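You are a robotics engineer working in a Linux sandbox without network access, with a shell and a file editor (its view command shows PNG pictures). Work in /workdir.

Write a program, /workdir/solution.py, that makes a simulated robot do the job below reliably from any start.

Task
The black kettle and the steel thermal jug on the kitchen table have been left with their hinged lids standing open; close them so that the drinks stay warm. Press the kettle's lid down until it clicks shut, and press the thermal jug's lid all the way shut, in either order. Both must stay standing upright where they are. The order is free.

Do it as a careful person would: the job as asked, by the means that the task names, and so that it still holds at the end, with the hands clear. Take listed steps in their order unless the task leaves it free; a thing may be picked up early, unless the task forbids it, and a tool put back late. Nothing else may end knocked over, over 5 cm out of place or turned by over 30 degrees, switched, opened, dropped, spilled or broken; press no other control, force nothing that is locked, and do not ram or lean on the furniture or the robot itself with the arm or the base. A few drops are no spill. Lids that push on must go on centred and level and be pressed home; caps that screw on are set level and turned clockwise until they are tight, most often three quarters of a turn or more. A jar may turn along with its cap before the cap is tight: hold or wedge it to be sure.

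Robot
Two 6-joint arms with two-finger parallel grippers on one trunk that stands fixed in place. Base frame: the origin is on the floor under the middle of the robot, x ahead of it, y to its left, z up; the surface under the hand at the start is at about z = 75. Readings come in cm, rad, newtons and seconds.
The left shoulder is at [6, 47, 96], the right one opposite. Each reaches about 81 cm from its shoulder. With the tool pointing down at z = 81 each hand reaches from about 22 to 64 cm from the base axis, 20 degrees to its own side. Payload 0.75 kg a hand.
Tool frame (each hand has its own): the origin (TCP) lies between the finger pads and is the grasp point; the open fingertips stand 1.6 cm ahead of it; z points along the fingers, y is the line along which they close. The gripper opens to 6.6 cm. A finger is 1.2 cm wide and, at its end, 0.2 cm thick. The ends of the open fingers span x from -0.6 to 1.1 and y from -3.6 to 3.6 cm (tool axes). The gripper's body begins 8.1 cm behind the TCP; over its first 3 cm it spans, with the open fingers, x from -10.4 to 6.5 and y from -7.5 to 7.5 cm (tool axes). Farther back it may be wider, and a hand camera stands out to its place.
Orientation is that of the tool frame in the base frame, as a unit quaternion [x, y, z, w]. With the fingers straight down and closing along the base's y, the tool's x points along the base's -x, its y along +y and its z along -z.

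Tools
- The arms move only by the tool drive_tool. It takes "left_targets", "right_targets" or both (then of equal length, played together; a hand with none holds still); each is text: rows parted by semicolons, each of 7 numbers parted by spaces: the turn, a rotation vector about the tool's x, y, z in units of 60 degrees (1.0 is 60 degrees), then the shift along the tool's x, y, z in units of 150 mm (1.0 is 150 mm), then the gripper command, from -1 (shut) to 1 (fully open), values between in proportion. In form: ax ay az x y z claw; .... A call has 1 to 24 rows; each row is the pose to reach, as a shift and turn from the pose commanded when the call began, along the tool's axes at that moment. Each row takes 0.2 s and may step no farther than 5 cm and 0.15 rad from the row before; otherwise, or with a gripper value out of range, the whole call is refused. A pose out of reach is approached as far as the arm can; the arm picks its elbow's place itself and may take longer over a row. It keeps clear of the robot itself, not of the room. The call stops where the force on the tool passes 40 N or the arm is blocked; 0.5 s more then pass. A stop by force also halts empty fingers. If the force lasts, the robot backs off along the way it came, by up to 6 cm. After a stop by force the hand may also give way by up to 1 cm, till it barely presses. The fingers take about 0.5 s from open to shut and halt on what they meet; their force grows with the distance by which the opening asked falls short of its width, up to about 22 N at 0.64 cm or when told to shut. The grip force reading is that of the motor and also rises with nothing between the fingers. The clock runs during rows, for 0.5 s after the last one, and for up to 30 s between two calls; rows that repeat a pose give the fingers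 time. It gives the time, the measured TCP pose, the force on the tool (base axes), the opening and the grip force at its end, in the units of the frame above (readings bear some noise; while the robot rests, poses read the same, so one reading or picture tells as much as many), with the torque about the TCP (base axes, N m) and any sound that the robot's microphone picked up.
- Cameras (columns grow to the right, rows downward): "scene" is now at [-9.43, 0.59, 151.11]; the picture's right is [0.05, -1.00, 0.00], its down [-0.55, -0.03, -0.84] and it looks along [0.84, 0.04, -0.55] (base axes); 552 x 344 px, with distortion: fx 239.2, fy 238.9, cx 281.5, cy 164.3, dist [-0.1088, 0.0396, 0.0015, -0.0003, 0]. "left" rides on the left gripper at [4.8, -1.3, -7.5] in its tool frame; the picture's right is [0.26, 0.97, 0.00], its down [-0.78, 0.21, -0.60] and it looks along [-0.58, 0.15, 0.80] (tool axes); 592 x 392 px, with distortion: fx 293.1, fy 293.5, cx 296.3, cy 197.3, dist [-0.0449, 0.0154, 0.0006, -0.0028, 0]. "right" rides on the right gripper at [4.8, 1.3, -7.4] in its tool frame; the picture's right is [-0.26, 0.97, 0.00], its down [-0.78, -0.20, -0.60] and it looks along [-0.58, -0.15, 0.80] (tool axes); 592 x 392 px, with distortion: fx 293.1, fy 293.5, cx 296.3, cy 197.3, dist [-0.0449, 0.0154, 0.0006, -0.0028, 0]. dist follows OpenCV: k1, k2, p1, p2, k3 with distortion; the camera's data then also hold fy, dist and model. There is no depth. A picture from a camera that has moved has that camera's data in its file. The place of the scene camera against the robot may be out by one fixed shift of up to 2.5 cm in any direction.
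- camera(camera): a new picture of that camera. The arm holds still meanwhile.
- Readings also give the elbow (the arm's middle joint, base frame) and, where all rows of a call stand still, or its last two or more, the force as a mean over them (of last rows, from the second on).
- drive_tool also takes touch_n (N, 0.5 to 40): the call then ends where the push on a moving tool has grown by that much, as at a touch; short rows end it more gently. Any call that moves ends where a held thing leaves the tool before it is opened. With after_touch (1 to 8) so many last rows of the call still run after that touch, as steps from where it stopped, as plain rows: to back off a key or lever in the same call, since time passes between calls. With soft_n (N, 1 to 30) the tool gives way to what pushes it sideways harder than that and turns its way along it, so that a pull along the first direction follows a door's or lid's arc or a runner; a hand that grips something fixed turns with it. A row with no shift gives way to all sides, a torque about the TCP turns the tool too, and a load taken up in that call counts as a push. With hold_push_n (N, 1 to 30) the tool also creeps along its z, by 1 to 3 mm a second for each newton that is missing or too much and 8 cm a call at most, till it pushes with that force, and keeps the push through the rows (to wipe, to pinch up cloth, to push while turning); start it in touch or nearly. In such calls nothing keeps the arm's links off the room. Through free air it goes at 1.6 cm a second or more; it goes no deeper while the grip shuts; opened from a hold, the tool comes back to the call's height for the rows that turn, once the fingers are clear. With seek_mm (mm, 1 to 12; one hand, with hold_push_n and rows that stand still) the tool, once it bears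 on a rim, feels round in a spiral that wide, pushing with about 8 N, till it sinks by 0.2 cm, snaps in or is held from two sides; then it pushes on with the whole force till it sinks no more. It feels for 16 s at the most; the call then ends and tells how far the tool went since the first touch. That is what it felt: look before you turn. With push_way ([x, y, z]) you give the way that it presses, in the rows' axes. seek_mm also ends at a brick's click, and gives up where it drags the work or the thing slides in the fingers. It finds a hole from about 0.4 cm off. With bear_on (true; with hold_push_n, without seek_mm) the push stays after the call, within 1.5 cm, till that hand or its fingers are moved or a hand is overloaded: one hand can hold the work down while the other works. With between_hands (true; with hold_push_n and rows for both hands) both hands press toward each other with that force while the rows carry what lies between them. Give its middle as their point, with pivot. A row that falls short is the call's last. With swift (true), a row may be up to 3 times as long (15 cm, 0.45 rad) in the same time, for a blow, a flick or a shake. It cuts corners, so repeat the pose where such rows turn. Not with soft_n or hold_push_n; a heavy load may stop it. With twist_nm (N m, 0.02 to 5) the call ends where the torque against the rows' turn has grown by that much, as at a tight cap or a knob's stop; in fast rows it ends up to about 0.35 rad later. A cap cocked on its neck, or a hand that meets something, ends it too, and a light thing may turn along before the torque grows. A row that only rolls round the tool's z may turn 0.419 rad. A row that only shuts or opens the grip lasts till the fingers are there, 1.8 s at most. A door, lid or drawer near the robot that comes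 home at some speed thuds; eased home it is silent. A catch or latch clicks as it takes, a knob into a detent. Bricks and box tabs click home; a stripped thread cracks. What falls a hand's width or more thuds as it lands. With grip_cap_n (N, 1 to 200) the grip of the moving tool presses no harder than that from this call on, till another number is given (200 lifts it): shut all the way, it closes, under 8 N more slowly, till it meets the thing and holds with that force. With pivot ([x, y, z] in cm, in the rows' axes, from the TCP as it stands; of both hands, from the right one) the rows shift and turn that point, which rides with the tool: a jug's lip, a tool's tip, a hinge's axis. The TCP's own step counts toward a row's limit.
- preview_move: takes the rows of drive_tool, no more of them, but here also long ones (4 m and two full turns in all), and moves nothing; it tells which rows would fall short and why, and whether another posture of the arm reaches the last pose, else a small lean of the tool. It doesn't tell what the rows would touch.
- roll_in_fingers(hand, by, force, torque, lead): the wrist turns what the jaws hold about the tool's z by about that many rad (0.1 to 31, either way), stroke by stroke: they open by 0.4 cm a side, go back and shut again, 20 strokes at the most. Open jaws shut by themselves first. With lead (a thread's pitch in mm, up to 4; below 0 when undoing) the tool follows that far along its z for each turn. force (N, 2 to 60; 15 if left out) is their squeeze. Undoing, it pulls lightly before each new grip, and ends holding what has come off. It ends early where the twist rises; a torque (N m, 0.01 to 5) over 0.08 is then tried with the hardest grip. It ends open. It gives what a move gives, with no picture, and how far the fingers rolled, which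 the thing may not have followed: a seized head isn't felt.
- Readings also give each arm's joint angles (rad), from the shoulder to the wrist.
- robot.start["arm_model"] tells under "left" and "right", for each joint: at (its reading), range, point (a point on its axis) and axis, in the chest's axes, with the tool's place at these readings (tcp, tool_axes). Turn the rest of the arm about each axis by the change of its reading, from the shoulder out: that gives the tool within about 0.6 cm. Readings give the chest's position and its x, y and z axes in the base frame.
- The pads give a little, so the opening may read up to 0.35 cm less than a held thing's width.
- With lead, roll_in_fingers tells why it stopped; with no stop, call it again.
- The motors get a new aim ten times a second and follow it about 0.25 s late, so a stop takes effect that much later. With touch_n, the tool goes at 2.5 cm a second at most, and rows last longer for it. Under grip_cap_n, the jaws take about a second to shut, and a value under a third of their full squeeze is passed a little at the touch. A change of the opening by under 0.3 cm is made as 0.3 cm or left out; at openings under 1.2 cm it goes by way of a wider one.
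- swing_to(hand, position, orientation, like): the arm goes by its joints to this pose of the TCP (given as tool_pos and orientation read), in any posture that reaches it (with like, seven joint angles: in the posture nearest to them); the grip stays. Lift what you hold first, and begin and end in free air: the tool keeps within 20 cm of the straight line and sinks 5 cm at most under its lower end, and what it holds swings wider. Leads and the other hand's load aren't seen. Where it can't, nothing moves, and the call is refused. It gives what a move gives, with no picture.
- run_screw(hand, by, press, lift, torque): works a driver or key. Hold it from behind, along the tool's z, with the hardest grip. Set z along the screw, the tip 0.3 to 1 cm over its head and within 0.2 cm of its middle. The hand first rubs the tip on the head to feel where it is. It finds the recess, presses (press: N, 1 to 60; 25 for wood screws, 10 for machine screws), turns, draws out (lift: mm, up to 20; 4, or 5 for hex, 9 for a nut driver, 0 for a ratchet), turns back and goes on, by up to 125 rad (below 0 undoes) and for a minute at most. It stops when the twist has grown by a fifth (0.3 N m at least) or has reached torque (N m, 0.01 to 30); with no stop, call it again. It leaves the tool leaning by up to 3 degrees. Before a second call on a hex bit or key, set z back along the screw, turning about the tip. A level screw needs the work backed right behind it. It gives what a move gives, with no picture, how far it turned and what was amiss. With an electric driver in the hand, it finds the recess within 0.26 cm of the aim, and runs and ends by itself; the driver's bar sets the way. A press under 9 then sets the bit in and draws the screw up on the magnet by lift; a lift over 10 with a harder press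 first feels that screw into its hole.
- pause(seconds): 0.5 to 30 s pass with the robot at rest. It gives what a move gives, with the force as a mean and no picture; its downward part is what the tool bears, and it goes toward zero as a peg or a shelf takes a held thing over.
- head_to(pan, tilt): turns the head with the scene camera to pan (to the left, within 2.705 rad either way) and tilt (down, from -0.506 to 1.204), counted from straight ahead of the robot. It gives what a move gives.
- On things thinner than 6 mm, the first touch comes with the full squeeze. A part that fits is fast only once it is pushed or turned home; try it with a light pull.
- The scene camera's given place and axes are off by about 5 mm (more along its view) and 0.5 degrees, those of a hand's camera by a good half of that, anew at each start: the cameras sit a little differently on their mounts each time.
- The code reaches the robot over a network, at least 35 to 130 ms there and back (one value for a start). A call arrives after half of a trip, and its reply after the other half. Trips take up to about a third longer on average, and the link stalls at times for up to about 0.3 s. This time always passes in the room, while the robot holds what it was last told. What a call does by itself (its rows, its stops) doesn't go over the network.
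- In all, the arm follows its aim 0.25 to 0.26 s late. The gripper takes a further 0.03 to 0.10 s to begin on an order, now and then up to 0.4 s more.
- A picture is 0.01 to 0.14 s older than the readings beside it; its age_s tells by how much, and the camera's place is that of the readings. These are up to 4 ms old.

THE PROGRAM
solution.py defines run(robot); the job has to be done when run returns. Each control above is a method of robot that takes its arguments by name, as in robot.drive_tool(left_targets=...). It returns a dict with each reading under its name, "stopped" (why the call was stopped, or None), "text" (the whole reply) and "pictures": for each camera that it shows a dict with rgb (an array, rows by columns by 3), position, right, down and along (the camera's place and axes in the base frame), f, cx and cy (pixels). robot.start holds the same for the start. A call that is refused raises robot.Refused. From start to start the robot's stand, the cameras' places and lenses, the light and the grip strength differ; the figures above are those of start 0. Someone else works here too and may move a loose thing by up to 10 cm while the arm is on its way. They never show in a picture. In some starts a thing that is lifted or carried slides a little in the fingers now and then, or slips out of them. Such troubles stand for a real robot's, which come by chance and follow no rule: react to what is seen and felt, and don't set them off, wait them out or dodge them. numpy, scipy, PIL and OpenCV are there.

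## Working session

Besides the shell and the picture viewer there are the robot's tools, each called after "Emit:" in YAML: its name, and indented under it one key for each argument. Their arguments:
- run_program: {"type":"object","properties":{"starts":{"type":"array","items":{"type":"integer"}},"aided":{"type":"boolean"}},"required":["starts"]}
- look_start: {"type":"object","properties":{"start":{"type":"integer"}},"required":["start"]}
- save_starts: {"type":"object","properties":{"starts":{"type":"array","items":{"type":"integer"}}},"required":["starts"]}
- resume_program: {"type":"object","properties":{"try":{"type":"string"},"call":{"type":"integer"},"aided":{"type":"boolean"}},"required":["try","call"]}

Start 0 reads:
clock: 0.0
left_tool_pos: [31.0, 17.21, 114.2]
left_orientation: [0.0, 1.0, 0.004, -0.003]
left_force: [-0.4, 0.6, 0.9]
left_moment: [0.02, 0.03, -0.01]
left_grip_width: 6.6
left_grasp_force: 0.1
left_joint angles: [0.873, 0.159, 0.0, 1.089, 0.0, 1.904, 0.873]
left_elbow: [12.79, 38.8, 124.7]
right_tool_pos: [27.48, -9.48, 114.24]
right_orientation: [-0.001, 1.0, -0.004, -0.003]
right_force: [0.6, -0.3, 0.1]
right_moment: [0.05, 0.0, -0.02]
right_grip_width: 6.6
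right_grasp_force: 0.0
right_joint angles: [1.051, 0.356, 0.0, 0.798, 0.002, 2.0, 1.049]
right_elbow: [13.99, -33.1, 122.0]
chest position: [0.0, -0.01, 95.99]
chest axes: [[1.0, 0.0, 0.0], [0.0, 1.0, 0.0], [0.0, 0.0, 1.0]]
head pan, tilt: [0.052, 0.578]
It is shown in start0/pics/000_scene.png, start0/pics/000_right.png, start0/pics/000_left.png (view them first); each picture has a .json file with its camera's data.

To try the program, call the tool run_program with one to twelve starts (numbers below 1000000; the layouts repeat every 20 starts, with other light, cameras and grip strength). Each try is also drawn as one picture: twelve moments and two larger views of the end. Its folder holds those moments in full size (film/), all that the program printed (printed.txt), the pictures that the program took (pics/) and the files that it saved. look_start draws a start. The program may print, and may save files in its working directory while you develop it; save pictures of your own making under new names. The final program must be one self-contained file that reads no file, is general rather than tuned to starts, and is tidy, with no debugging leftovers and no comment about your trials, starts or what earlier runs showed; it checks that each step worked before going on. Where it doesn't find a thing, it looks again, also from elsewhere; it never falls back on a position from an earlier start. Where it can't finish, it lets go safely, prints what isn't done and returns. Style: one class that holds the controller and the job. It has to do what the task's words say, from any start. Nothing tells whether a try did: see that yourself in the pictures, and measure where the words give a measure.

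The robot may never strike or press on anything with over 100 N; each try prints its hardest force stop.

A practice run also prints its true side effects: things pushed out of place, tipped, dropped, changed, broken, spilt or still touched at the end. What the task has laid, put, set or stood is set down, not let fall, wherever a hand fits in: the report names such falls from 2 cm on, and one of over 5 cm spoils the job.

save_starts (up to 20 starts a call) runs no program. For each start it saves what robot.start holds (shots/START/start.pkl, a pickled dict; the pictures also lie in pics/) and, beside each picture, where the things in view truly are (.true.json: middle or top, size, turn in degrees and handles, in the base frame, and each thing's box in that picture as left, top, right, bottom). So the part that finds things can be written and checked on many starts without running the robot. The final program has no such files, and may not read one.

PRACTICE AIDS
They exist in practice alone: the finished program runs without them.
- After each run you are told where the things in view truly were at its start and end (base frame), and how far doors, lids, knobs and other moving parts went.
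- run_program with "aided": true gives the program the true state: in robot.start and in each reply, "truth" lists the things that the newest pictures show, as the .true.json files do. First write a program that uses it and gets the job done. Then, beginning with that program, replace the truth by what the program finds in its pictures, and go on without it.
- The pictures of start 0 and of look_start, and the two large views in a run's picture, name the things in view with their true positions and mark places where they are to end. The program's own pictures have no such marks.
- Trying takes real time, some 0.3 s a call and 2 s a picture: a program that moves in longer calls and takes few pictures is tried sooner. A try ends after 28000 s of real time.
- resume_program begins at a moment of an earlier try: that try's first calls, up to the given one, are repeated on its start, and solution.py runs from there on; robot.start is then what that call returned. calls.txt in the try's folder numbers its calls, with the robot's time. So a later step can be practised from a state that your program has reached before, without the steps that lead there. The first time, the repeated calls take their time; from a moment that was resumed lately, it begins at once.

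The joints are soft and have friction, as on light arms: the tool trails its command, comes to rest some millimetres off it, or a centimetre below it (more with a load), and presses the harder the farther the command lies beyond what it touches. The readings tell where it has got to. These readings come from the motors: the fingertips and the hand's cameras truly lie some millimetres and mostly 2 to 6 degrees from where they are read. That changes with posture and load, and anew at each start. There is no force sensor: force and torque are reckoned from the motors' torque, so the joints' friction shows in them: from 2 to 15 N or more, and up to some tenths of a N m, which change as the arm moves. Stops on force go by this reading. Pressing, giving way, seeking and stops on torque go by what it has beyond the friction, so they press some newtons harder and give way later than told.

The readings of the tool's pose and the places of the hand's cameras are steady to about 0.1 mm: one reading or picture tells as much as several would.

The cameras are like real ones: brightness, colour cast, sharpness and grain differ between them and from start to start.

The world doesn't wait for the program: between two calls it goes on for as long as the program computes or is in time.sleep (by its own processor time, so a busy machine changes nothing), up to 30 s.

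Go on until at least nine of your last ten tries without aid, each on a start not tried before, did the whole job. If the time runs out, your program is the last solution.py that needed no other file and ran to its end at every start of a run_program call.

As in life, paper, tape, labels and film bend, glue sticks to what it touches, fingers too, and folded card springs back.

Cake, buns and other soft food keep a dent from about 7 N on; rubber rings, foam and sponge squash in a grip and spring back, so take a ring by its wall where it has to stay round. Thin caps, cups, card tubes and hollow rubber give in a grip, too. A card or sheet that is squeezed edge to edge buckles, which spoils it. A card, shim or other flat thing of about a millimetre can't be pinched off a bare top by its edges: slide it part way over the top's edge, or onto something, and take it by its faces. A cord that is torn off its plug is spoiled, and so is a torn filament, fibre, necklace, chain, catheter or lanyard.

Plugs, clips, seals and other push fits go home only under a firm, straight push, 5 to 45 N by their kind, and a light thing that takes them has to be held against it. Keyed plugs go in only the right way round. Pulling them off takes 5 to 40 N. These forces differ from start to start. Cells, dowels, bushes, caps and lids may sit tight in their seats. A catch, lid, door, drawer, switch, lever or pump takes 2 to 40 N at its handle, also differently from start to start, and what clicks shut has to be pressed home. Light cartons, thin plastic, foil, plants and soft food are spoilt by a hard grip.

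```bash
cd /workdir; ls -laR . | head -50; cat start0/pics/*.json; nproc; free -g; python3 -c "import cv2, scipy, numpy; print(cv2.__version__, scipy.__version__, numpy.__version__)"; pip list 2>/dev/null
```

```text
.:
total 16
drwxr-xr-x  4 agent agent 4096 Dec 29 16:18 .
drwxr-xr-x 22 root  root  4096 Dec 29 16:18 ..
drwxr-xr-x  2 agent agent 4096 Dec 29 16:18 pics
drwxr-xr-x  3 agent agent 4096 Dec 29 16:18 start0

./pics:
total 8
drwxr-xr-x 2 agent agent 4096 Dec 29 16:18 .
drwxr-xr-x 4 agent agent 4096 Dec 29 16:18 ..

./start0:
total 12
drwxr-xr-x 3 agent agent 4096 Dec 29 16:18 .
drwxr-xr-x 4 agent agent 4096 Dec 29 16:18 ..
drwxr-xr-x 2 agent agent 4096 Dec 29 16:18 pics

./start0/pics:
total 984
drwxr-xr-x 2 agent agent   4096 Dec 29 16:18 .
drwxr-xr-x 3 agent agent   4096 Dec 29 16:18 ..
-rw-r--r-- 1 agent agent    275 Jan  1  1970 000_left.json
-rw-r--r-- 1 agent agent 356819 Jan  1  1970 000_left.png
-rw-r--r-- 1 agent agent    274 Jan  1  1970 000_right.json
-rw-r--r-- 1 agent agent 295441 Jan  1  1970 000_right.png
-rw-r--r-- 1 agent agent    273 Jan  1  1970 000_scene.json
-rw-r--r-- 1 agent agent 323955 Jan  1  1970 000_scene.png
{"position": [26.18, 15.77, 121.64], "right": [-0.2552, 0.9668, 0.0105], "down": [0.7796, 0.1993, 0.5937], "along": [0.5719, 0.1597, -0.8046], "f": 293.1, "cx": 296.3, "cy": 197.3, "fy": 293.5, "dist": [-0.0449, 0.0154, 0.0006, -0.0028, 0], "model": "radial", "age_s": 0.046}{"position": [22.74, -8.13, 121.67], "right": [0.2545, 0.967, -0.0101], "down": [0.7796, -0.199, 0.5938], "along": [0.5722, -0.159, -0.8046], "f": 293.1, "cx": 296.3, "cy": 197.3, "fy": 293.5, "dist": [-0.0449, 0.0154, 0.0006, -0.0028, 0], "model": "radial", "age_s": 0.044}{"position": [-9.43, 0.59, 151.11], "right": [0.0526, -0.9986, 0.0], "down": [-0.5459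, -0.0288, -0.8373], "along": [0.8362, 0.044, -0.5467], "f": 239.2, "cx": 281.5, "cy": 164.3, "fy": 238.9, "dist": [-0.1088, 0.0396, 0.0015, -0.0003, 0], "model": "radial", "age_s": 0.031}2
               total        used        free      shared  buff/cache   available
Mem:               3           0           3           0           0           3
Swap:              0           0           0
4.12.0 1.16.1 2.3.5
```

View /workdir/start0/pics/000_scene.png

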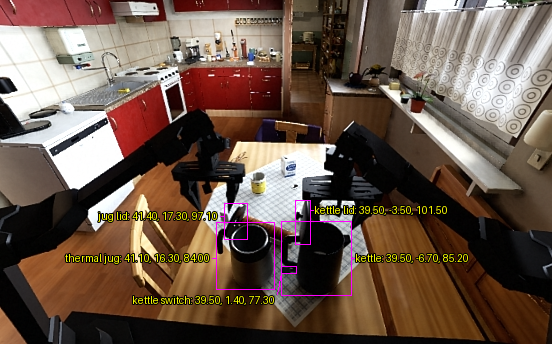

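View /workdir/start0/pics/000_right.png

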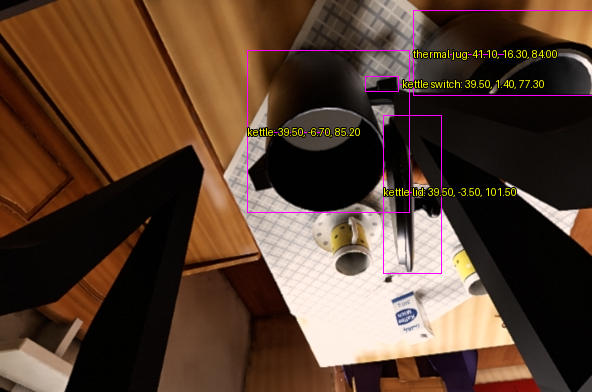

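View /workdir/start0/pics/000_left.png

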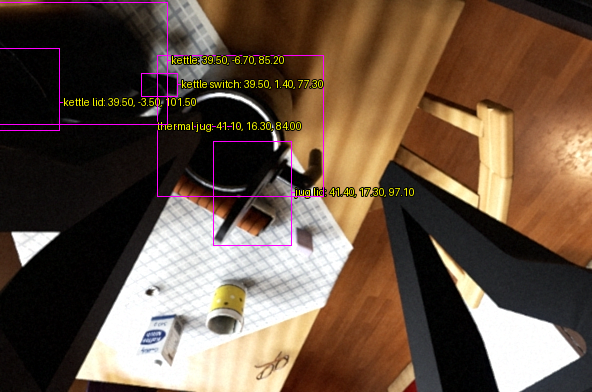

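Emit:
save_starts:
  starts: [0,1,2,3,4,5,6,7,8,9,10,11,12,13,14,15,16,17,18,19]

```text
shots/0: start.pkl, pics/000_scene.true.json, pics/000_right.true.json, pics/000_left.true.json
shots/1: start.pkl, pics/000_scene.true.json, pics/000_right.true.json, pics/000_left.true.json
shots/2: start.pkl, pics/000_scene.true.json, pics/000_right.true.json, pics/000_left.true.json
shots/3: start.pkl, pics/000_scene.true.json, pics/000_right.true.json, pics/000_left.true.json
shots/4: start.pkl, pics/000_scene.true.json, pics/000_right.true.json, pics/000_left.true.json
shots/5: start.pkl, pics/000_scene.true.json, pics/000_right.true.json, pics/000_left.true.json
shots/6: start.pkl, pics/000_scene.true.json, pics/000_right.true.json, pics/000_left.true.json
shots/7: start.pkl, pics/000_scene.true.json, pics/000_right.true.json, pics/000_left.true.json
shots/8: start.pkl, pics/000_scene.true.json, pics/000_right.true.json, pics/000_left.true.json
shots/9: start.pkl, pics/000_scene.true.json, pics/000_right.true.json, pics/000_left.true.json
shots/10: start.pkl, pics/000_scene.true.json, pics/000_right.true.json, pics/000_left.true.json
shots/11: start.pkl, pics/000_scene.true.json, pics/000_right.true.json, pics/000_left.true.json
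shots/12: start.pkl, pics/000_scene.true.json, pics/000_right.true.json, pics/000_left.true.json
shots/13: start.pkl, pics/000_scene.true.json, pics/000_right.true.json, pics/000_left.true.json
shots/14: start.pkl, pics/000_scene.true.json, pics/000_right.true.json, pics/000_left.true.json
shots/15: start.pkl, pics/000_scene.true.json, pics/000_right.true.json, pics/000_left.true.json
shots/16: start.pkl, pics/000_scene.true.json, pics/000_right.true.json, pics/000_left.true.json
shots/17: start.pkl, pics/000_scene.true.json, pics/000_right.true.json, pics/000_left.true.json
shots/18: start.pkl, pics/000_scene.true.json, pics/000_right.true.json, pics/000_left.true.json
shots/19: start.pkl, pics/000_scene.true.json, pics/000_right.true.json, pics/000_left.true.json
```

Emit:
look_start:
  start: 1

```text
clock: 0.0
left_tool_pos: [30.02, 46.97, 116.62]
left_orientation: [-0.001, 1.0, 0.0, -0.003]
left_force: [-0.1, 0.1, 0.5]
left_moment: [0.03, 0.0, -0.02]
left_grip_width: 6.59
left_grasp_force: 0.0
left_joint angles: [0.002, -0.328, 0.0, 1.55, 0.0, 1.925, 0.002]
left_elbow: [2.0, 47.0, 126.3]
right_tool_pos: [30.5, -18.04, 116.86]
right_orientation: [-0.001, 1.0, -0.004, -0.003]
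right_force: [0.9, -1.0, 0.8]
right_moment: [0.03, -0.03, 0.01]
right_grip_width: 6.59
right_grasp_force: 0.0
right_joint angles: [0.869, 0.166, 0.0, 0.986, 0.0, 2.002, 0.866]
right_elbow: [13.0, -38.72, 124.62]
chest position: [0.01, 0.0, 96.0]
chest axes: [[1.0, 0.0, 0.0], [0.0, 1.0, 0.0], [0.0, 0.0, 1.0]]
head pan, tilt: [0.052, 0.935]
pictures: runs/002_start1/pics/000_scene.png, runs/002_start1/pics/000_right.png, runs/002_start1/pics/000_left.png
```

```bash
cd /workdir; cat shots/0/pics/000_scene.true.json; echo; python3 -c "
import pickle
s=pickle.load(open('shots/0/start.pkl','rb'))
for k,v in s.items():
    if k!='pictures': print(k,':',v)
for k,v in s['pictures'].items():
    print(k,{a:b for a,b in v.items() if a!='rgb'})
"; ls shots/0/pics runs/*
```

```text
{"time_s": 0.0, "things": [{"name": "kettle lid", "centre": [39.5, -3.5, 101.5], "handles": [[39.6, -1.4, 103.7]], "moves": "turns", "axis": [-1.0, 0.0, 0.0], "pivot": [39.6, -2.7, 95.3], "now": 81.9, "shut_open": [0.0, 82.0], "box": [295, 200, 310, 244]}, {"name": "jug lid", "centre": [41.4, 17.3, 97.1], "handles": [[45.4, 15.0, 100.6]], "moves": "turns", "axis": [-0.95, 0.31, 0.0], "pivot": [41.8, 18.5, 93.1], "now": 75.0, "shut_open": [0.0, 75.0], "box": [224, 203, 247, 239]}, {"name": "thermal jug", "centre": [41.1, 16.3, 84.0], "size": [21.3, 14.4, 17.8], "yaw": 72.0, "tilt": 0, "foot_top_z": [75.1, 92.9], "box": [216, 222, 274, 289]}, {"name": "kettle", "centre": [39.5, -6.7, 85.2], "size": [20.4, 15.0, 20.1], "yaw": 90.0, "tilt": 0, "foot_top_z": [75.0, 95.3], "box": [281, 221, 351, 295]}, {"name": "kettle switch", "centre": [39.5, 1.4, 77.3], "handles": [[39.5, 1.9, 77.7]], "moves": "turns", "axis": [-1.0, 0.0, 0.0], "pivot": [39.5, -2.5, 77.3], "now": 0.0, "shut_open": [0.0, 14.0], "box": [281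, 266, 296, 273]}]}
stopped : None
text : clock: 0.0
left_tool_pos: [31.0, 17.21, 114.2]
left_orientation: [0.0, 1.0, 0.004, -0.003]
left_force: [-0.4, 0.6, 0.9]
left_moment: [0.02, 0.03, -0.01]
left_grip_width: 6.6
left_grasp_force: 0.1
left_joint angles: [0.873, 0.159, 0.0, 1.089, 0.0, 1.904, 0.873]
left_elbow: [12.79, 38.8, 124.7]
right_tool_pos: [27.48, -9.48, 114.24]
right_orientation: [-0.001, 1.0, -0.004, -0.003]
right_force: [0.6, -0.3, 0.1]
right_moment: [0.05, 0.0, -0.02]
right_grip_width: 6.6
right_grasp_force: 0.0
right_joint angles: [1.051, 0.356, 0.0, 0.798, 0.002, 2.0, 1.049]
right_elbow: [13.99, -33.1, 122.0]
chest position: [0.0, -0.01, 95.99]
chest axes: [[1.0, 0.0, 0.0], [0.0, 1.0, 0.0], [0.0, 0.0, 1.0]]
head pan, tilt: [0.052, 0.578]
clock : 0.0
left_tool_pos : [31.0, 17.21, 114.2]
left_orientation : [0.0, 1.0, 0.004, -0.003]
left_force : [-0.4, 0.6, 0.9]
left_moment : [0.02, 0.03, -0.01]
left_grip_width : 6.6
left_grasp_force : 0.1
left_joint angles : [0.873, 0.159, 0.0, 1.089, 0.0, 1.904, 0.873]
left_elbow : [12.79, 38.8, 124.7]
right_tool_pos : [27.48, -9.48, 114.24]
right_orientation : [-0.001, 1.0, -0.004, -0.003]
right_force : [0.6, -0.3, 0.1]
right_moment : [0.05, 0.0, -0.02]
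right_grip_width : 6.6
right_grasp_force : 0.0
right_joint angles : [1.051, 0.356, 0.0, 0.798, 0.002, 2.0, 1.049]
right_elbow : [13.99, -33.1, 122.0]
chest position : [0.0, -0.01, 95.99]
chest axes : [[1.0, 0.0, 0.0], [0.0, 1.0, 0.0], [0.0, 0.0, 1.0]]
head pan, tilt : [0.052, 0.578]
arm_model : {'left': {'at': [0.87319, 0.15952, 0.0, 1.08839, -0.00035, 1.9045, 0.87179], 'range': [[-3.05433, 3.05433], [-1.81514, 1.22173], [0.0, 0.0], [0.03491, 3.10669], [-3.05433, 3.05433], [-1.8326, 2.19911], [-3.05433, 3.05433]], 'point': [[6.0, 47.0, -4.8], [6.0, 47.0, 0.0], [6.0, 47.0, 0.0], [12.84, 38.84, 28.67], [25.02, 24.31, 35.02], [31.11, 17.04, 38.19], [31.04, 17.13, 27.72]], 'axis': [[0.0, 0.0, -1.0], [0.7664, 0.6424, 0.0], [0.0, 0.0, 0.0], [0.7664, 0.6424, 0.0], [-0.6092, 0.7268, -0.3173], [0.7663, 0.6425, 0.0004], [0.0066, -0.0085, 0.9999]], 'slides': [False, False, False, False, False, False, False], 'tcp': [30.99, 17.21, 18.22], 'tool_axes': [[-1.0, 0.0004, 0.0058], [0.0004, 1.0, 0.0085], [-0.0058, 0.0085, -0.9999]]}, 'right': {'at': [1.05069, 0.35587, 0.0, 0.79762, 0.00105, 1.99962, 1.04824], 'range': [[-3.05433, 3.05433], [-1.81514, 1.22173], [0.0, 0.0], [0.03491, 3.10669], [-3.05433, 3.05433], [-1.8326, 2.19911], [-3.05433, 3.05433]], 'point': [[6.0, -47.0, -4.81], [6.0, -47.0, 0.0], [6.0, -47.0, 0.0], [13.97, -33.09, 26.04], [23.06, -17.22, 34.15], [27.6, -9.29, 38.2], [27.53, -9.39, 27.73]], 'axis': [[0.0, 0.0, 1.0], [-0.8677, 0.497, 0.0], [0.0, 0.0, 0.0], [-0.8677, 0.497, 0.0], [0.4544, 0.7933, 0.4053], [-0.8679, 0.4967, 0.0009], [-0.0065, -0.0095, -0.9999]], 'slides': [False, False, False, False, False, False, False], 'tcp': [27.48, -9.48, 18.23], 'tool_axes': [[-1.0, -0.002, 0.0057], [-0.002, 1.0, -0.0095], [-0.0057, -0.0095, -0.9999]]}}
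scene {'position': array([ -9.43,   0.59, 151.11]), 'right': array([ 0.0526, -0.9986,  0.    ]), 'down': array([-0.5459, -0.0288, -0.8373]), 'along': array([ 0.8362,  0.044 , -0.5467]), 'f': 239.2, 'cx': 281.5, 'cy': 164.3, 'fy': 238.9, 'dist': array([-0.1088,  0.0396,  0.0015, -0.0003,  0.    ]), 'model': 'radial', 'age_s': 0.031}
right {'position': array([ 22.74,  -8.13, 121.67]), 'right': array([ 0.2545,  0.967 , -0.0101]), 'down': array([ 0.7796, -0.199 ,  0.5938]), 'along': array([ 0.5722, -0.159 , -0.8046]), 'f': 293.1, 'cx': 296.3, 'cy': 197.3, 'fy': 293.5, 'dist': array([-0.0449,  0.0154,  0.0006, -0.0028,  0.    ]), 'model': 'radial', 'age_s': 0.044}
left {'position': array([ 26.18,  15.77, 121.64]), 'right': array([-0.2552,  0.9668,  0.0105]), 'down': array([0.7796, 0.1993, 0.5937]), 'along': array([ 0.5719,  0.1597, -0.8046]), 'f': 293.1, 'cx': 296.3, 'cy': 197.3, 'fy': 293.5, 'dist': array([-0.0449,  0.0154,  0.0006, -0.0028,  0.    ]), 'model': 'radial', 'age_s': 0.046}
runs/002_start1:
pics

shots/0/pics:
000_left.json
000_left.png
000_left.true.json
000_right.json
000_right.png
000_right.true.json
000_scene.json
000_scene.png
000_scene.true.json
```

View /workdir/runs/002_start1/pics/000_scene.png

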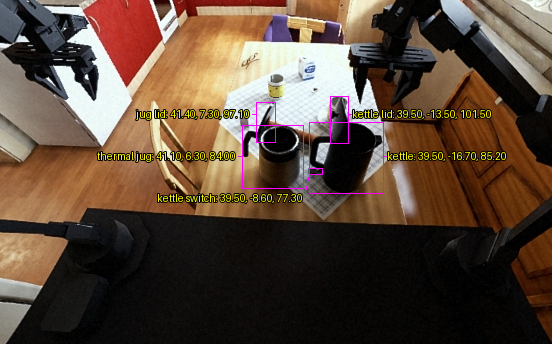

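```bash
cd /workdir; cat > tab.py <<'E'
import pickle,json,numpy as np,cv2
ims=[]
for i in range(20):
    s=pickle.load(open(f'shots/{i}/start.pkl','rb'))
    t={}
    for c in ['scene','left','right']:
        for x in json.load(open(f'shots/{i}/pics/000_{c}.true.json'))['things']: t[x['name']]=x
    print(i,'L',s['left_tool_pos'],'R',s['right_tool_pos'],s['head pan, tilt'],s['chest position'],s['pictures']['scene']['position'],s['pictures']['scene']['rgb'].shape,s['pictures']['scene']['f'],s['pictures']['left']['rgb'].shape,s['pictures']['left']['f'])
    for n,x in t.items():
        print('    ',{k:v for k,v in x.items() if k not in('box','moves')})
    ims.append(cv2.resize(s['pictures']['scene']['rgb'],(552,344)))
for k in range(2):
    sub=ims[k*10:k*10+10]+[np.zeros_like(ims[0])]*2
    sh=np.vstack([np.hstack(sub[r*3:r*3+3]) for r in range(4)])
    cv2.imwrite(f'pics/sheet{k}.png',sh[...,::-1])
E
python3 tab.py
```

```text
0 L [31.0, 17.21, 114.2] R [27.48, -9.48, 114.24] [0.052, 0.578] [0.0, -0.01, 95.99] [ -9.43   0.59 151.11] (344, 552, 3) 239.2 (392, 592, 3) 293.1
     {'name': 'kettle lid', 'centre': [39.5, -3.5, 101.5], 'handles': [[39.6, -1.4, 103.7]], 'axis': [-1.0, 0.0, 0.0], 'pivot': [39.6, -2.7, 95.3], 'now': 81.9, 'shut_open': [0.0, 82.0]}
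     {'name': 'jug lid', 'centre': [41.4, 17.3, 97.1], 'handles': [[45.4, 15.0, 100.6]], 'axis': [-0.95, 0.31, 0.0], 'pivot': [41.8, 18.5, 93.1], 'now': 75.0, 'shut_open': [0.0, 75.0]}
     {'name': 'thermal jug', 'centre': [41.1, 16.3, 84.0], 'size': [21.3, 14.4, 17.8], 'yaw': 72.0, 'tilt': 0, 'foot_top_z': [75.1, 92.9]}
     {'name': 'kettle', 'centre': [39.5, -6.7, 85.2], 'size': [20.4, 15.0, 20.1], 'yaw': 90.0, 'tilt': 0, 'foot_top_z': [75.0, 95.3]}
     {'name': 'kettle switch', 'centre': [39.5, 1.4, 77.3], 'handles': [[39.5, 1.9, 77.7]], 'axis': [-1.0, 0.0, 0.0], 'pivot': [39.5, -2.5, 77.3], 'now': 0.0, 'shut_open': [0.0, 14.0]}
1 L [30.02, 46.97, 116.62] R [30.5, -18.04, 116.86] [0.052, 0.935] [0.01, 0.0, 96.0] [-11.67   0.49 147.44] (344, 552, 3) 249.9 (392, 592, 3) 293.1
     {'name': 'kettle lid', 'centre': [39.5, -13.5, 101.5], 'handles': [[39.6, -11.4, 103.7]], 'axis': [-1.0, 0.0, 0.0], 'pivot': [39.6, -12.7, 95.3], 'now': 81.9, 'shut_open': [0.0, 82.0]}
     {'name': 'jug lid', 'centre': [41.4, 7.3, 97.1], 'handles': [[45.4, 5.0, 100.6]], 'axis': [-0.95, 0.31, 0.0], 'pivot': [41.8, 8.5, 93.1], 'now': 75.0, 'shut_open': [0.0, 75.0]}
     {'name': 'kettle', 'centre': [39.5, -16.7, 85.2], 'size': [20.4, 15.0, 20.1], 'yaw': 90.0, 'tilt': 0, 'foot_top_z': [75.0, 95.3]}
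     {'name': 'kettle switch', 'centre': [39.5, -8.6, 77.3], 'handles': [[39.5, -8.1, 77.7]], 'axis': [-1.0, 0.0, 0.0], 'pivot': [39.5, -12.5, 77.3], 'now': 0.0, 'shut_open': [0.0, 14.0]}
     {'name': 'thermal jug', 'centre': [41.1, 6.3, 84.0], 'size': [21.3, 14.4, 17.8], 'yaw': 72.0, 'tilt': 0, 'foot_top_z': [75.1, 92.9]}
2 L [27.17, 10.24, 114.27] R [25.29, -14.14, 116.99] [-0.01, 0.834] [-0.01, -0.01, 96.0] [-1.0890e+01 -1.1000e-01  1.4839e+02] (344, 552, 3) 312.8 (392, 592, 3) 293.1
     {'name': 'kettle lid', 'centre': [39.5, -8.5, 101.5], 'handles': [[39.6, -6.4, 103.7]], 'axis': [-1.0, 0.0, 0.0], 'pivot': [39.6, -7.6, 95.3], 'now': 81.9, 'shut_open': [0.0, 82.0]}
     {'name': 'jug lid', 'centre': [41.4, 12.3, 97.1], 'handles': [[45.4, 10.0, 100.6]], 'axis': [-0.95, 0.31, 0.0], 'pivot': [41.8, 13.5, 93.1], 'now': 75.0, 'shut_open': [0.0, 75.0]}
     {'name': 'thermal jug', 'centre': [41.1, 11.3, 84.0], 'size': [21.3, 14.4, 17.8], 'yaw': 72.0, 'tilt': 0, 'foot_top_z': [75.1, 92.9]}
     {'name': 'kettle', 'centre': [39.5, -11.7, 85.2], 'size': [20.4, 15.0, 20.1], 'yaw': 90.0, 'tilt': 0, 'foot_top_z': [75.0, 95.3]}
     {'name': 'kettle switch', 'centre': [39.5, -3.6, 77.3], 'handles': [[39.5, -3.1, 77.7]], 'axis': [-1.0, 0.0, 0.0], 'pivot': [39.5, -7.5, 77.3], 'now': 0.0, 'shut_open': [0.0, 14.0]}
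3 L [25.61, 13.72, 114.23] R [26.6, -11.58, 114.26] [0.438, 0.958] [-0.02, 0.01, 96.0] [-12.67   3.76 147.24] (344, 552, 3) 264.5 (392, 592, 3) 293.1
     {'name': 'kettle lid', 'centre': [39.5, -3.5, 101.5], 'handles': [[39.6, -1.4, 103.7]], 'axis': [-1.0, 0.0, 0.0], 'pivot': [39.6, -2.7, 95.3], 'now': 81.9, 'shut_open': [0.0, 82.0]}
     {'name': 'jug lid', 'centre': [41.4, 17.3, 97.1], 'handles': [[45.4, 15.0, 100.6]], 'axis': [-0.95, 0.31, 0.0], 'pivot': [41.8, 18.5, 93.1], 'now': 75.0, 'shut_open': [0.0, 75.0]}
     {'name': 'thermal jug', 'centre': [41.1, 16.3, 84.0], 'size': [21.3, 14.4, 17.8], 'yaw': 72.0, 'tilt': 0, 'foot_top_z': [75.1, 92.9]}
     {'name': 'kettle', 'centre': [39.5, -6.7, 85.2], 'size': [20.4, 15.0, 20.1], 'yaw': 90.0, 'tilt': 0, 'foot_top_z': [75.0, 95.3]}
     {'name': 'kettle switch', 'centre': [39.5, 1.4, 77.3], 'handles': [[39.5, 1.9, 77.7]], 'axis': [-1.0, 0.0, 0.0], 'pivot': [39.5, -2.5, 77.3], 'now': 0.0, 'shut_open': [0.0, 14.0]}
4 L [27.97, 8.01, 114.19] R [29.51, -19.64, 114.31] [0.222, 0.747] [-0.01, -0.01, 96.0] [-10.56   2.28 149.28] (344, 552, 3) 300.9 (392, 592, 3) 293.1
     {'name': 'kettle lid', 'centre': [39.5, -13.5, 101.5], 'handles': [[39.6, -11.4, 103.7]], 'axis': [-1.0, 0.0, 0.0], 'pivot': [39.6, -12.7, 95.3], 'now': 81.9, 'shut_open': [0.0, 82.0]}
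     {'name': 'jug lid', 'centre': [41.4, 7.3, 97.1], 'handles': [[45.4, 5.0, 100.6]], 'axis': [-0.95, 0.31, 0.0], 'pivot': [41.8, 8.5, 93.1], 'now': 75.0, 'shut_open': [0.0, 75.0]}
     {'name': 'kettle', 'centre': [39.5, -16.7, 85.2], 'size': [20.4, 15.0, 20.1], 'yaw': 90.0, 'tilt': 0, 'foot_top_z': [75.0, 95.3]}
     {'name': 'thermal jug', 'centre': [41.1, 6.3, 84.0], 'size': [21.3, 14.4, 17.8], 'yaw': 72.0, 'tilt': 0, 'foot_top_z': [75.1, 92.9]}
     {'name': 'kettle switch', 'centre': [39.5, -8.6, 77.3], 'handles': [[39.5, -8.1, 77.7]], 'axis': [-1.0, 0.0, 0.0], 'pivot': [39.5, -12.5, 77.3], 'now': 0.0, 'shut_open': [0.0, 14.0]}
     {'name': 'biscuit', 'centre': [53.6, -8.5, 77.8], 'size': [1.7, 4.8, 4.8], 'yaw': 68.0, 'tilt': 11, 'foot_top_z': [75.3, 80.4]}
5 L [27.5, 9.37, 114.18] R [30.33, -18.29, 114.32] [0.246, 0.721] [-0.01, -0.0, 96.01] [-10.46   2.58 149.56] (344, 552, 3) 259.3 (392, 592, 3) 293.1
     {'name': 'kettle lid', 'centre': [39.5, -8.5, 101.5], 'handles': [[39.6, -6.4, 103.7]], 'axis': [-1.0, 0.0, 0.0], 'pivot': [39.6, -7.7, 95.3], 'now': 81.9, 'shut_open': [0.0, 82.0]}
     {'name': 'jug lid', 'centre': [41.4, 12.3, 97.1], 'handles': [[45.4, 10.0, 100.6]], 'axis': [-0.95, 0.31, 0.0], 'pivot': [41.8, 13.5, 93.1], 'now': 75.0, 'shut_open': [0.0, 75.0]}
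     {'name': 'thermal jug', 'centre': [41.1, 11.3, 84.0], 'size': [21.3, 14.4, 17.8], 'yaw': 72.0, 'tilt': 0, 'foot_top_z': [75.1, 92.9]}
     {'name': 'kettle', 'centre': [39.5, -11.7, 85.2], 'size': [20.4, 15.0, 20.1], 'yaw': 90.0, 'tilt': 0, 'foot_top_z': [75.0, 95.3]}
     {'name': 'kettle switch', 'centre': [39.5, -3.6, 77.3], 'handles': [[39.5, -3.1, 77.7]], 'axis': [-1.0, 0.0, 0.0], 'pivot': [39.5, -7.5, 77.3], 'now': 0.0, 'shut_open': [0.0, 14.0]}
6 L [26.79, 11.26, 114.29] R [26.81, -64.01, 113.29] [-0.087, 0.88] [0.0, 0.0, 96.01] [-11.25  -0.82 147.96] (344, 552, 3) 298.3 (392, 592, 3) 293.1
     {'name': 'kettle lid', 'centre': [39.5, -3.5, 101.5], 'handles': [[39.6, -1.4, 103.7]], 'axis': [-1.0, 0.0, 0.0], 'pivot': [39.6, -2.7, 95.3], 'now': 81.9, 'shut_open': [0.0, 82.0]}
     {'name': 'jug lid', 'centre': [41.4, 17.3, 97.1], 'handles': [[45.4, 15.0, 100.6]], 'axis': [-0.95, 0.31, 0.0], 'pivot': [41.8, 18.5, 93.1], 'now': 75.0, 'shut_open': [0.0, 75.0]}
     {'name': 'thermal jug', 'centre': [41.1, 16.3, 84.0], 'size': [21.3, 14.4, 17.8], 'yaw': 72.0, 'tilt': 0, 'foot_top_z': [75.1, 92.9]}
     {'name': 'kettle', 'centre': [39.5, -6.7, 85.2], 'size': [20.4, 15.0, 20.1], 'yaw': 90.0, 'tilt': 0, 'foot_top_z': [75.0, 95.3]}
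     {'name': 'kettle switch', 'centre': [39.5, 1.4, 77.3], 'handles': [[39.5, 1.9, 77.7]], 'axis': [-1.0, 0.0, 0.0], 'pivot': [39.5, -2.5, 77.3], 'now': 0.0, 'shut_open': [0.0, 14.0]}
7 L [28.43, 6.11, 114.14] R [30.43, -18.08, 114.35] [-0.325, 0.864] [-0.0, -0.0, 96.0] [-11.6   -3.06 148.11] (344, 552, 3) 263.6 (392, 592, 3) 293.1
     {'name': 'kettle lid', 'centre': [39.5, -13.5, 101.5], 'handles': [[39.6, -11.4, 103.7]], 'axis': [-1.0, 0.0, 0.0], 'pivot': [39.6, -12.7, 95.3], 'now': 81.9, 'shut_open': [0.0, 82.0]}
     {'name': 'jug lid', 'centre': [41.4, 7.3, 97.1], 'handles': [[45.4, 5.0, 100.6]], 'axis': [-0.95, 0.31, 0.0], 'pivot': [41.8, 8.5, 93.1], 'now': 75.0, 'shut_open': [0.0, 75.0]}
     {'name': 'thermal jug', 'centre': [41.1, 6.3, 84.0], 'size': [21.3, 14.4, 17.8], 'yaw': 72.0, 'tilt': 0, 'foot_top_z': [75.1, 92.9]}
     {'name': 'kettle', 'centre': [39.5, -16.7, 85.2], 'size': [20.4, 15.0, 20.1], 'yaw': 90.0, 'tilt': 0, 'foot_top_z': [75.0, 95.3]}
     {'name': 'kettle switch', 'centre': [39.5, -8.6, 77.3], 'handles': [[39.5, -8.1, 77.7]], 'axis': [-1.0, 0.0, 0.0], 'pivot': [39.5, -12.5, 77.3], 'now': 0.0, 'shut_open': [0.0, 14.0]}
     {'name': 'biscuit', 'centre': [54.2, -6.9, 77.8], 'size': [1.7, 4.8, 4.8], 'yaw': 68.0, 'tilt': 11, 'foot_top_z': [75.3, 80.4]}
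8 L [26.64, 11.62, 114.23] R [30.87, -17.41, 114.28] [-0.082, 0.916] [0.01, -0.01, 95.99] [-11.54  -0.75 147.61] (344, 552, 3) 256.5 (392, 592, 3) 293.1
     {'name': 'kettle lid', 'centre': [39.5, -8.5, 101.5], 'handles': [[39.6, -6.4, 103.7]], 'axis': [-1.0, 0.0, 0.0], 'pivot': [39.6, -7.7, 95.3], 'now': 81.9, 'shut_open': [0.0, 82.0]}
     {'name': 'jug lid', 'centre': [41.4, 12.3, 97.1], 'handles': [[45.4, 10.0, 100.6]], 'axis': [-0.95, 0.31, 0.0], 'pivot': [41.8, 13.5, 93.1], 'now': 75.0, 'shut_open': [0.0, 75.0]}
     {'name': 'kettle', 'centre': [39.5, -11.7, 85.2], 'size': [20.4, 15.0, 20.1], 'yaw': 90.0, 'tilt': 0, 'foot_top_z': [75.0, 95.3]}
     {'name': 'thermal jug', 'centre': [41.1, 11.3, 84.0], 'size': [21.3, 14.4, 17.8], 'yaw': 72.0, 'tilt': 0, 'foot_top_z': [75.1, 92.9]}
     {'name': 'kettle switch', 'centre': [39.5, -3.6, 77.3], 'handles': [[39.5, -3.1, 77.7]], 'axis': [-1.0, 0.0, 0.0], 'pivot': [39.5, -7.5, 77.3], 'now': 0.0, 'shut_open': [0.0, 14.0]}
     {'name': 'biscuit', 'centre': [52.9, -5.1, 77.8], 'size': [1.7, 4.8, 4.8], 'yaw': 68.0, 'tilt': 11, 'foot_top_z': [75.3, 80.4]}
9 L [28.21, 7.05, 114.13] R [29.28, -19.96, 114.31] [0.101, 0.934] [-0.0, 0.02, 96.0] [-11.69   0.91 147.46] (344, 552, 3) 286.0 (392, 592, 3) 293.1
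     {'name': 'kettle lid', 'centre': [39.5, -13.5, 101.5], 'handles': [[39.6, -11.4, 103.7]], 'axis': [-1.0, 0.0, 0.0], 'pivot': [39.6, -12.6, 95.3], 'now': 81.9, 'shut_open': [0.0, 82.0]}
     {'name': 'jug lid', 'centre': [41.4, 7.3, 97.1], 'handles': [[45.4, 5.0, 100.6]], 'axis': [-0.95, 0.31, 0.0], 'pivot': [41.8, 8.5, 93.1], 'now': 75.0, 'shut_open': [0.0, 75.0]}
     {'name': 'thermal jug', 'centre': [41.1, 6.3, 84.0], 'size': [21.3, 14.4, 17.8], 'yaw': 72.0, 'tilt': 0, 'foot_top_z': [75.1, 92.9]}
     {'name': 'kettle', 'centre': [39.5, -16.7, 85.2], 'size': [20.4, 15.0, 20.1], 'yaw': 90.0, 'tilt': 0, 'foot_top_z': [75.0, 95.3]}
     {'name': 'kettle switch', 'centre': [39.5, -8.6, 77.3], 'handles': [[39.5, -8.1, 77.7]], 'axis': [-1.0, 0.0, 0.0], 'pivot': [39.5, -12.5, 77.3], 'now': 0.0, 'shut_open': [0.0, 14.0]}
     {'name': 'biscuit', 'centre': [52.9, -10.0, 77.8], 'size': [1.7, 4.8, 4.8], 'yaw': 68.0, 'tilt': 11, 'foot_top_z': [75.3, 80.4]}
10 L [26.47, 11.97, 114.2] R [26.56, -11.74, 114.25] [0.326, 0.756] [-0.0, 0.01, 95.99] [-10.9    3.32 149.19] (344, 552, 3) 265.2 (392, 592, 3) 293.1
     {'name': 'kettle lid', 'centre': [39.5, -8.5, 101.5], 'handles': [[39.6, -6.4, 103.7]], 'axis': [-1.0, 0.0, 0.0], 'pivot': [39.6, -7.7, 95.3], 'now': 81.9, 'shut_open': [0.0, 82.0]}
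     {'name': 'jug lid', 'centre': [41.4, 12.3, 97.1], 'handles': [[45.4, 10.0, 100.6]], 'axis': [-0.95, 0.31, 0.0], 'pivot': [41.8, 13.5, 93.1], 'now': 75.0, 'shut_open': [0.0, 75.0]}
     {'name': 'thermal jug', 'centre': [41.1, 11.3, 84.0], 'size': [21.3, 14.4, 17.8], 'yaw': 72.0, 'tilt': 0, 'foot_top_z': [75.1, 92.9]}
     {'name': 'kettle', 'centre': [39.5, -11.7, 85.2], 'size': [20.4, 15.0, 20.1], 'yaw': 90.0, 'tilt': 0, 'foot_top_z': [75.0, 95.3]}
     {'name': 'kettle switch', 'centre': [39.5, -3.6, 77.3], 'handles': [[39.5, -3.1, 77.7]], 'axis': [-1.0, 0.0, 0.0], 'pivot': [39.5, -7.5, 77.3], 'now': 0.0, 'shut_open': [0.0, 14.0]}
11 L [27.52, 9.37, 114.17] R [26.23, -12.43, 114.35] [-0.216, 0.93] [0.0, -0.01, 95.99] [-11.82  -1.95 147.48] (344, 552, 3) 285.7 (392, 592, 3) 293.1
     {'name': 'kettle lid', 'centre': [39.5, -8.5, 101.5], 'handles': [[39.6, -6.4, 103.7]], 'axis': [-1.0, 0.0, 0.0], 'pivot': [39.6, -7.7, 95.3], 'now': 81.9, 'shut_open': [0.0, 82.0]}
     {'name': 'jug lid', 'centre': [41.4, 12.3, 97.1], 'handles': [[45.4, 10.0, 100.6]], 'axis': [-0.95, 0.31, 0.0], 'pivot': [41.8, 13.5, 93.1], 'now': 75.0, 'shut_open': [0.0, 75.0]}
     {'name': 'thermal jug', 'centre': [41.1, 11.3, 84.0], 'size': [21.3, 14.4, 17.8], 'yaw': 72.0, 'tilt': 0, 'foot_top_z': [75.1, 92.9]}
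     {'name': 'kettle', 'centre': [39.5, -11.7, 85.2], 'size': [20.4, 15.0, 20.1], 'yaw': 90.0, 'tilt': 0, 'foot_top_z': [75.0, 95.3]}
     {'name': 'kettle switch', 'centre': [39.5, -3.6, 77.3], 'handles': [[39.5, -3.1, 77.7]], 'axis': [-1.0, 0.0, 0.0], 'pivot': [39.5, -7.5, 77.3], 'now': 0.0, 'shut_open': [0.0, 14.0]}
12 L [27.65, 8.95, 114.27] R [31.34, -16.55, 114.23] [-0.056, 0.616] [0.02, 0.01, 96.0] [ -9.61  -0.63 150.68] (344, 552, 3) 254.2 (392, 592, 3) 293.1
     {'name': 'kettle lid', 'centre': [39.5, -8.5, 101.5], 'handles': [[39.6, -6.4, 103.7]], 'axis': [-1.0, 0.0, 0.0], 'pivot': [39.6, -7.7, 95.3], 'now': 81.9, 'shut_open': [0.0, 82.0]}
     {'name': 'jug lid', 'centre': [41.4, 12.3, 97.1], 'handles': [[45.4, 10.0, 100.6]], 'axis': [-0.95, 0.31, 0.0], 'pivot': [41.8, 13.5, 93.1], 'now': 75.0, 'shut_open': [0.0, 75.0]}
     {'name': 'thermal jug', 'centre': [41.1, 11.3, 84.0], 'size': [21.3, 14.4, 17.8], 'yaw': 72.0, 'tilt': 0, 'foot_top_z': [75.1, 92.9]}
     {'name': 'kettle', 'centre': [39.5, -11.7, 85.2], 'size': [20.4, 15.0, 20.1], 'yaw': 90.0, 'tilt': 0, 'foot_top_z': [75.0, 95.3]}
     {'name': 'kettle switch', 'centre': [39.5, -3.6, 77.3], 'handles': [[39.5, -3.1, 77.7]], 'axis': [-1.0, 0.0, 0.0], 'pivot': [39.5, -7.5, 77.3], 'now': 0.0, 'shut_open': [0.0, 14.0]}
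     {'name': 'biscuit', 'centre': [52.9, -5.1, 77.8], 'size': [1.7, 4.8, 4.8], 'yaw': 68.0, 'tilt': 11, 'foot_top_z': [75.3, 80.4]}
13 L [28.16, 7.07, 114.21] R [24.68, -66.36, 113.55] [0.14, 0.672] [0.0, 0.0, 96.0] [ -9.97   1.51 150.09] (344, 552, 3) 247.7 (392, 592, 3) 293.1
     {'name': 'kettle lid', 'centre': [39.5, -8.5, 101.5], 'handles': [[39.6, -6.4, 103.7]], 'axis': [-1.0, 0.0, 0.0], 'pivot': [39.6, -7.6, 95.3], 'now': 81.9, 'shut_open': [0.0, 82.0]}
     {'name': 'jug lid', 'centre': [41.4, 12.3, 97.1], 'handles': [[45.4, 10.0, 100.6]], 'axis': [-0.95, 0.31, 0.0], 'pivot': [41.8, 13.5, 93.1], 'now': 75.0, 'shut_open': [0.0, 75.0]}
     {'name': 'thermal jug', 'centre': [41.1, 11.3, 84.0], 'size': [21.3, 14.4, 17.8], 'yaw': 72.0, 'tilt': 0, 'foot_top_z': [75.1, 92.9]}
     {'name': 'kettle', 'centre': [39.5, -11.7, 85.2], 'size': [20.4, 15.0, 20.1], 'yaw': 90.0, 'tilt': 0, 'foot_top_z': [75.0, 95.3]}
     {'name': 'kettle switch', 'centre': [39.5, -3.6, 77.3], 'handles': [[39.5, -3.1, 77.7]], 'axis': [-1.0, 0.0, 0.0], 'pivot': [39.5, -7.5, 77.3], 'now': 0.0, 'shut_open': [0.0, 14.0]}
14 L [27.58, 9.08, 114.25] R [26.52, -11.79, 114.3] [-0.019, 0.689] [-0.01, 0.0, 96.0] [ -9.96  -0.21 149.89] (344, 552, 3) 304.1 (392, 592, 3) 293.1
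     {'name': 'kettle lid', 'centre': [39.5, -8.5, 101.5], 'handles': [[39.6, -6.4, 103.7]], 'axis': [-1.0, 0.0, 0.0], 'pivot': [39.6, -7.6, 95.3], 'now': 81.9, 'shut_open': [0.0, 82.0]}
     {'name': 'jug lid', 'centre': [41.4, 12.3, 97.1], 'handles': [[45.4, 10.0, 100.6]], 'axis': [-0.95, 0.31, 0.0], 'pivot': [41.8, 13.5, 93.1], 'now': 75.0, 'shut_open': [0.0, 75.0]}
     {'name': 'thermal jug', 'centre': [41.1, 11.3, 84.0], 'size': [21.3, 14.4, 17.8], 'yaw': 72.0, 'tilt': 0, 'foot_top_z': [75.1, 92.9]}
     {'name': 'kettle', 'centre': [39.5, -11.7, 85.2], 'size': [20.4, 15.0, 20.1], 'yaw': 90.0, 'tilt': 0, 'foot_top_z': [75.0, 95.3]}
     {'name': 'kettle switch', 'centre': [39.5, -3.6, 77.3], 'handles': [[39.5, -3.1, 77.7]], 'axis': [-1.0, 0.0, 0.0], 'pivot': [39.5, -7.5, 77.3], 'now': 0.0, 'shut_open': [0.0, 14.0]}
15 L [27.94, 7.88, 114.22] R [31.02, -17.07, 114.26] [0.119, 0.888] [0.01, -0.01, 96.0] [-11.36   1.13 147.88] (344, 552, 3) 292.1 (392, 592, 3) 293.1
     {'name': 'kettle lid', 'centre': [39.5, -8.5, 101.5], 'handles': [[39.6, -6.4, 103.7]], 'axis': [-1.0, 0.0, 0.0], 'pivot': [39.6, -7.7, 95.3], 'now': 81.9, 'shut_open': [0.0, 82.0]}
     {'name': 'jug lid', 'centre': [41.4, 12.3, 97.1], 'handles': [[45.4, 10.0, 100.6]], 'axis': [-0.95, 0.31, 0.0], 'pivot': [41.8, 13.5, 93.1], 'now': 75.0, 'shut_open': [0.0, 75.0]}
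     {'name': 'thermal jug', 'centre': [41.1, 11.3, 84.0], 'size': [21.3, 14.4, 17.8], 'yaw': 72.0, 'tilt': 0, 'foot_top_z': [75.1, 92.9]}
     {'name': 'kettle', 'centre': [39.5, -11.7, 85.2], 'size': [20.4, 15.0, 20.1], 'yaw': 90.0, 'tilt': 0, 'foot_top_z': [75.0, 95.3]}
     {'name': 'kettle switch', 'centre': [39.5, -3.6, 77.3], 'handles': [[39.5, -3.1, 77.7]], 'axis': [-1.0, 0.0, 0.0], 'pivot': [39.5, -7.5, 77.3], 'now': 0.0, 'shut_open': [0.0, 14.0]}
     {'name': 'biscuit', 'centre': [52.9, -5.1, 77.8], 'size': [1.7, 4.8, 4.8], 'yaw': 68.0, 'tilt': 11, 'foot_top_z': [75.3, 80.4]}
16 L [26.66, 11.5, 114.28] R [24.69, -66.34, 113.44] [0.161, 0.665] [-0.0, 0.01, 95.99] [ -9.97   1.73 150.15] (344, 552, 3) 290.7 (392, 592, 3) 293.1
     {'name': 'kettle lid', 'centre': [39.5, -8.5, 101.5], 'handles': [[39.6, -6.4, 103.7]], 'axis': [-1.0, 0.0, 0.0], 'pivot': [39.6, -7.7, 95.3], 'now': 81.9, 'shut_open': [0.0, 82.0]}
     {'name': 'jug lid', 'centre': [41.4, 12.3, 97.1], 'handles': [[45.4, 10.0, 100.6]], 'axis': [-0.95, 0.31, 0.0], 'pivot': [41.8, 13.5, 93.1], 'now': 75.0, 'shut_open': [0.0, 75.0]}
     {'name': 'thermal jug', 'centre': [41.1, 11.3, 84.0], 'size': [21.3, 14.4, 17.8], 'yaw': 72.0, 'tilt': 0, 'foot_top_z': [75.1, 92.9]}
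     {'name': 'kettle switch', 'centre': [39.5, -3.6, 77.3], 'handles': [[39.5, -3.1, 77.7]], 'axis': [-1.0, 0.0, 0.0], 'pivot': [39.5, -7.5, 77.3], 'now': 0.0, 'shut_open': [0.0, 14.0]}
     {'name': 'kettle', 'centre': [39.5, -11.7, 85.2], 'size': [20.4, 15.0, 20.1], 'yaw': 90.0, 'tilt': 0, 'foot_top_z': [75.0, 95.3]}
17 L [28.21, 7.04, 114.15] R [26.15, -12.54, 114.3] [0.335, 0.728] [-0.0, 0.01, 96.01] [-10.77   3.46 149.48] (344, 552, 3) 238.0 (392, 592, 3) 293.1
     {'name': 'kettle lid', 'centre': [39.5, -8.5, 101.5], 'handles': [[39.6, -6.4, 103.7]], 'axis': [-1.0, 0.0, 0.0], 'pivot': [39.6, -7.7, 95.3], 'now': 81.9, 'shut_open': [0.0, 82.0]}
     {'name': 'jug lid', 'centre': [41.4, 12.3, 97.1], 'handles': [[45.4, 10.0, 100.6]], 'axis': [-0.95, 0.31, 0.0], 'pivot': [41.8, 13.5, 93.1], 'now': 75.0, 'shut_open': [0.0, 75.0]}
     {'name': 'thermal jug', 'centre': [41.1, 11.3, 84.0], 'size': [21.3, 14.4, 17.8], 'yaw': 72.0, 'tilt': 0, 'foot_top_z': [75.1, 92.9]}
     {'name': 'kettle', 'centre': [39.5, -11.7, 85.2], 'size': [20.4, 15.0, 20.1], 'yaw': 90.0, 'tilt': 0, 'foot_top_z': [75.0, 95.3]}
     {'name': 'kettle switch', 'centre': [39.5, -3.6, 77.3], 'handles': [[39.5, -3.1, 77.7]], 'axis': [-1.0, 0.0, 0.0], 'pivot': [39.5, -7.5, 77.3], 'now': 0.0, 'shut_open': [0.0, 14.0]}
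18 L [26.33, 12.25, 114.29] R [26.13, -12.65, 114.34] [0.236, 0.838] [-0.03, 0.01, 95.99] [-11.18   2.3  148.36] (344, 552, 3) 285.8 (392, 592, 3) 293.1
     {'name': 'kettle lid', 'centre': [39.5, -8.5, 101.5], 'handles': [[39.6, -6.4, 103.7]], 'axis': [-1.0, 0.0, 0.0], 'pivot': [39.6, -7.7, 95.3], 'now': 81.9, 'shut_open': [0.0, 82.0]}
     {'name': 'jug lid', 'centre': [41.4, 12.3, 97.1], 'handles': [[45.4, 10.0, 100.6]], 'axis': [-0.95, 0.31, 0.0], 'pivot': [41.8, 13.5, 93.1], 'now': 75.0, 'shut_open': [0.0, 75.0]}
     {'name': 'thermal jug', 'centre': [41.1, 11.3, 84.0], 'size': [21.3, 14.4, 17.8], 'yaw': 72.0, 'tilt': 0, 'foot_top_z': [75.1, 92.9]}
     {'name': 'kettle', 'centre': [39.5, -11.7, 85.2], 'size': [20.4, 15.0, 20.1], 'yaw': 90.0, 'tilt': 0, 'foot_top_z': [75.0, 95.3]}
     {'name': 'kettle switch', 'centre': [39.5, -3.6, 77.3], 'handles': [[39.5, -3.1, 77.7]], 'axis': [-1.0, 0.0, 0.0], 'pivot': [39.5, -7.5, 77.3], 'now': 0.0, 'shut_open': [0.0, 14.0]}
19 L [27.11, 10.27, 114.25] R [26.08, -12.7, 114.29] [-0.028, 0.777] [0.01, -0.01, 95.98] [-10.5   -0.28 148.97] (344, 552, 3) 298.7 (392, 592, 3) 293.1
     {'name': 'kettle lid', 'centre': [39.5, -8.5, 101.5], 'handles': [[39.6, -6.4, 103.7]], 'axis': [-1.0, 0.0, 0.0], 'pivot': [39.6, -7.7, 95.3], 'now': 81.9, 'shut_open': [0.0, 82.0]}
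     {'name': 'jug lid', 'centre': [41.4, 12.3, 97.1], 'handles': [[45.4, 10.0, 100.6]], 'axis': [-0.95, 0.31, 0.0], 'pivot': [41.8, 13.5, 93.1], 'now': 75.0, 'shut_open': [0.0, 75.0]}
     {'name': 'thermal jug', 'centre': [41.1, 11.3, 84.0], 'size': [21.3, 14.4, 17.8], 'yaw': 72.0, 'tilt': 0, 'foot_top_z': [75.1, 92.9]}
     {'name': 'kettle', 'centre': [39.5, -11.7, 85.2], 'size': [20.4, 15.0, 20.1], 'yaw': 90.0, 'tilt': 0, 'foot_top_z': [75.0, 95.3]}
     {'name': 'kettle switch', 'centre': [39.5, -3.6, 77.3], 'handles': [[39.5, -3.1, 77.7]], 'axis': [-1.0, 0.0, 0.0], 'pivot': [39.5, -7.5, 77.3], 'now': 0.0, 'shut_open': [0.0, 14.0]}
```

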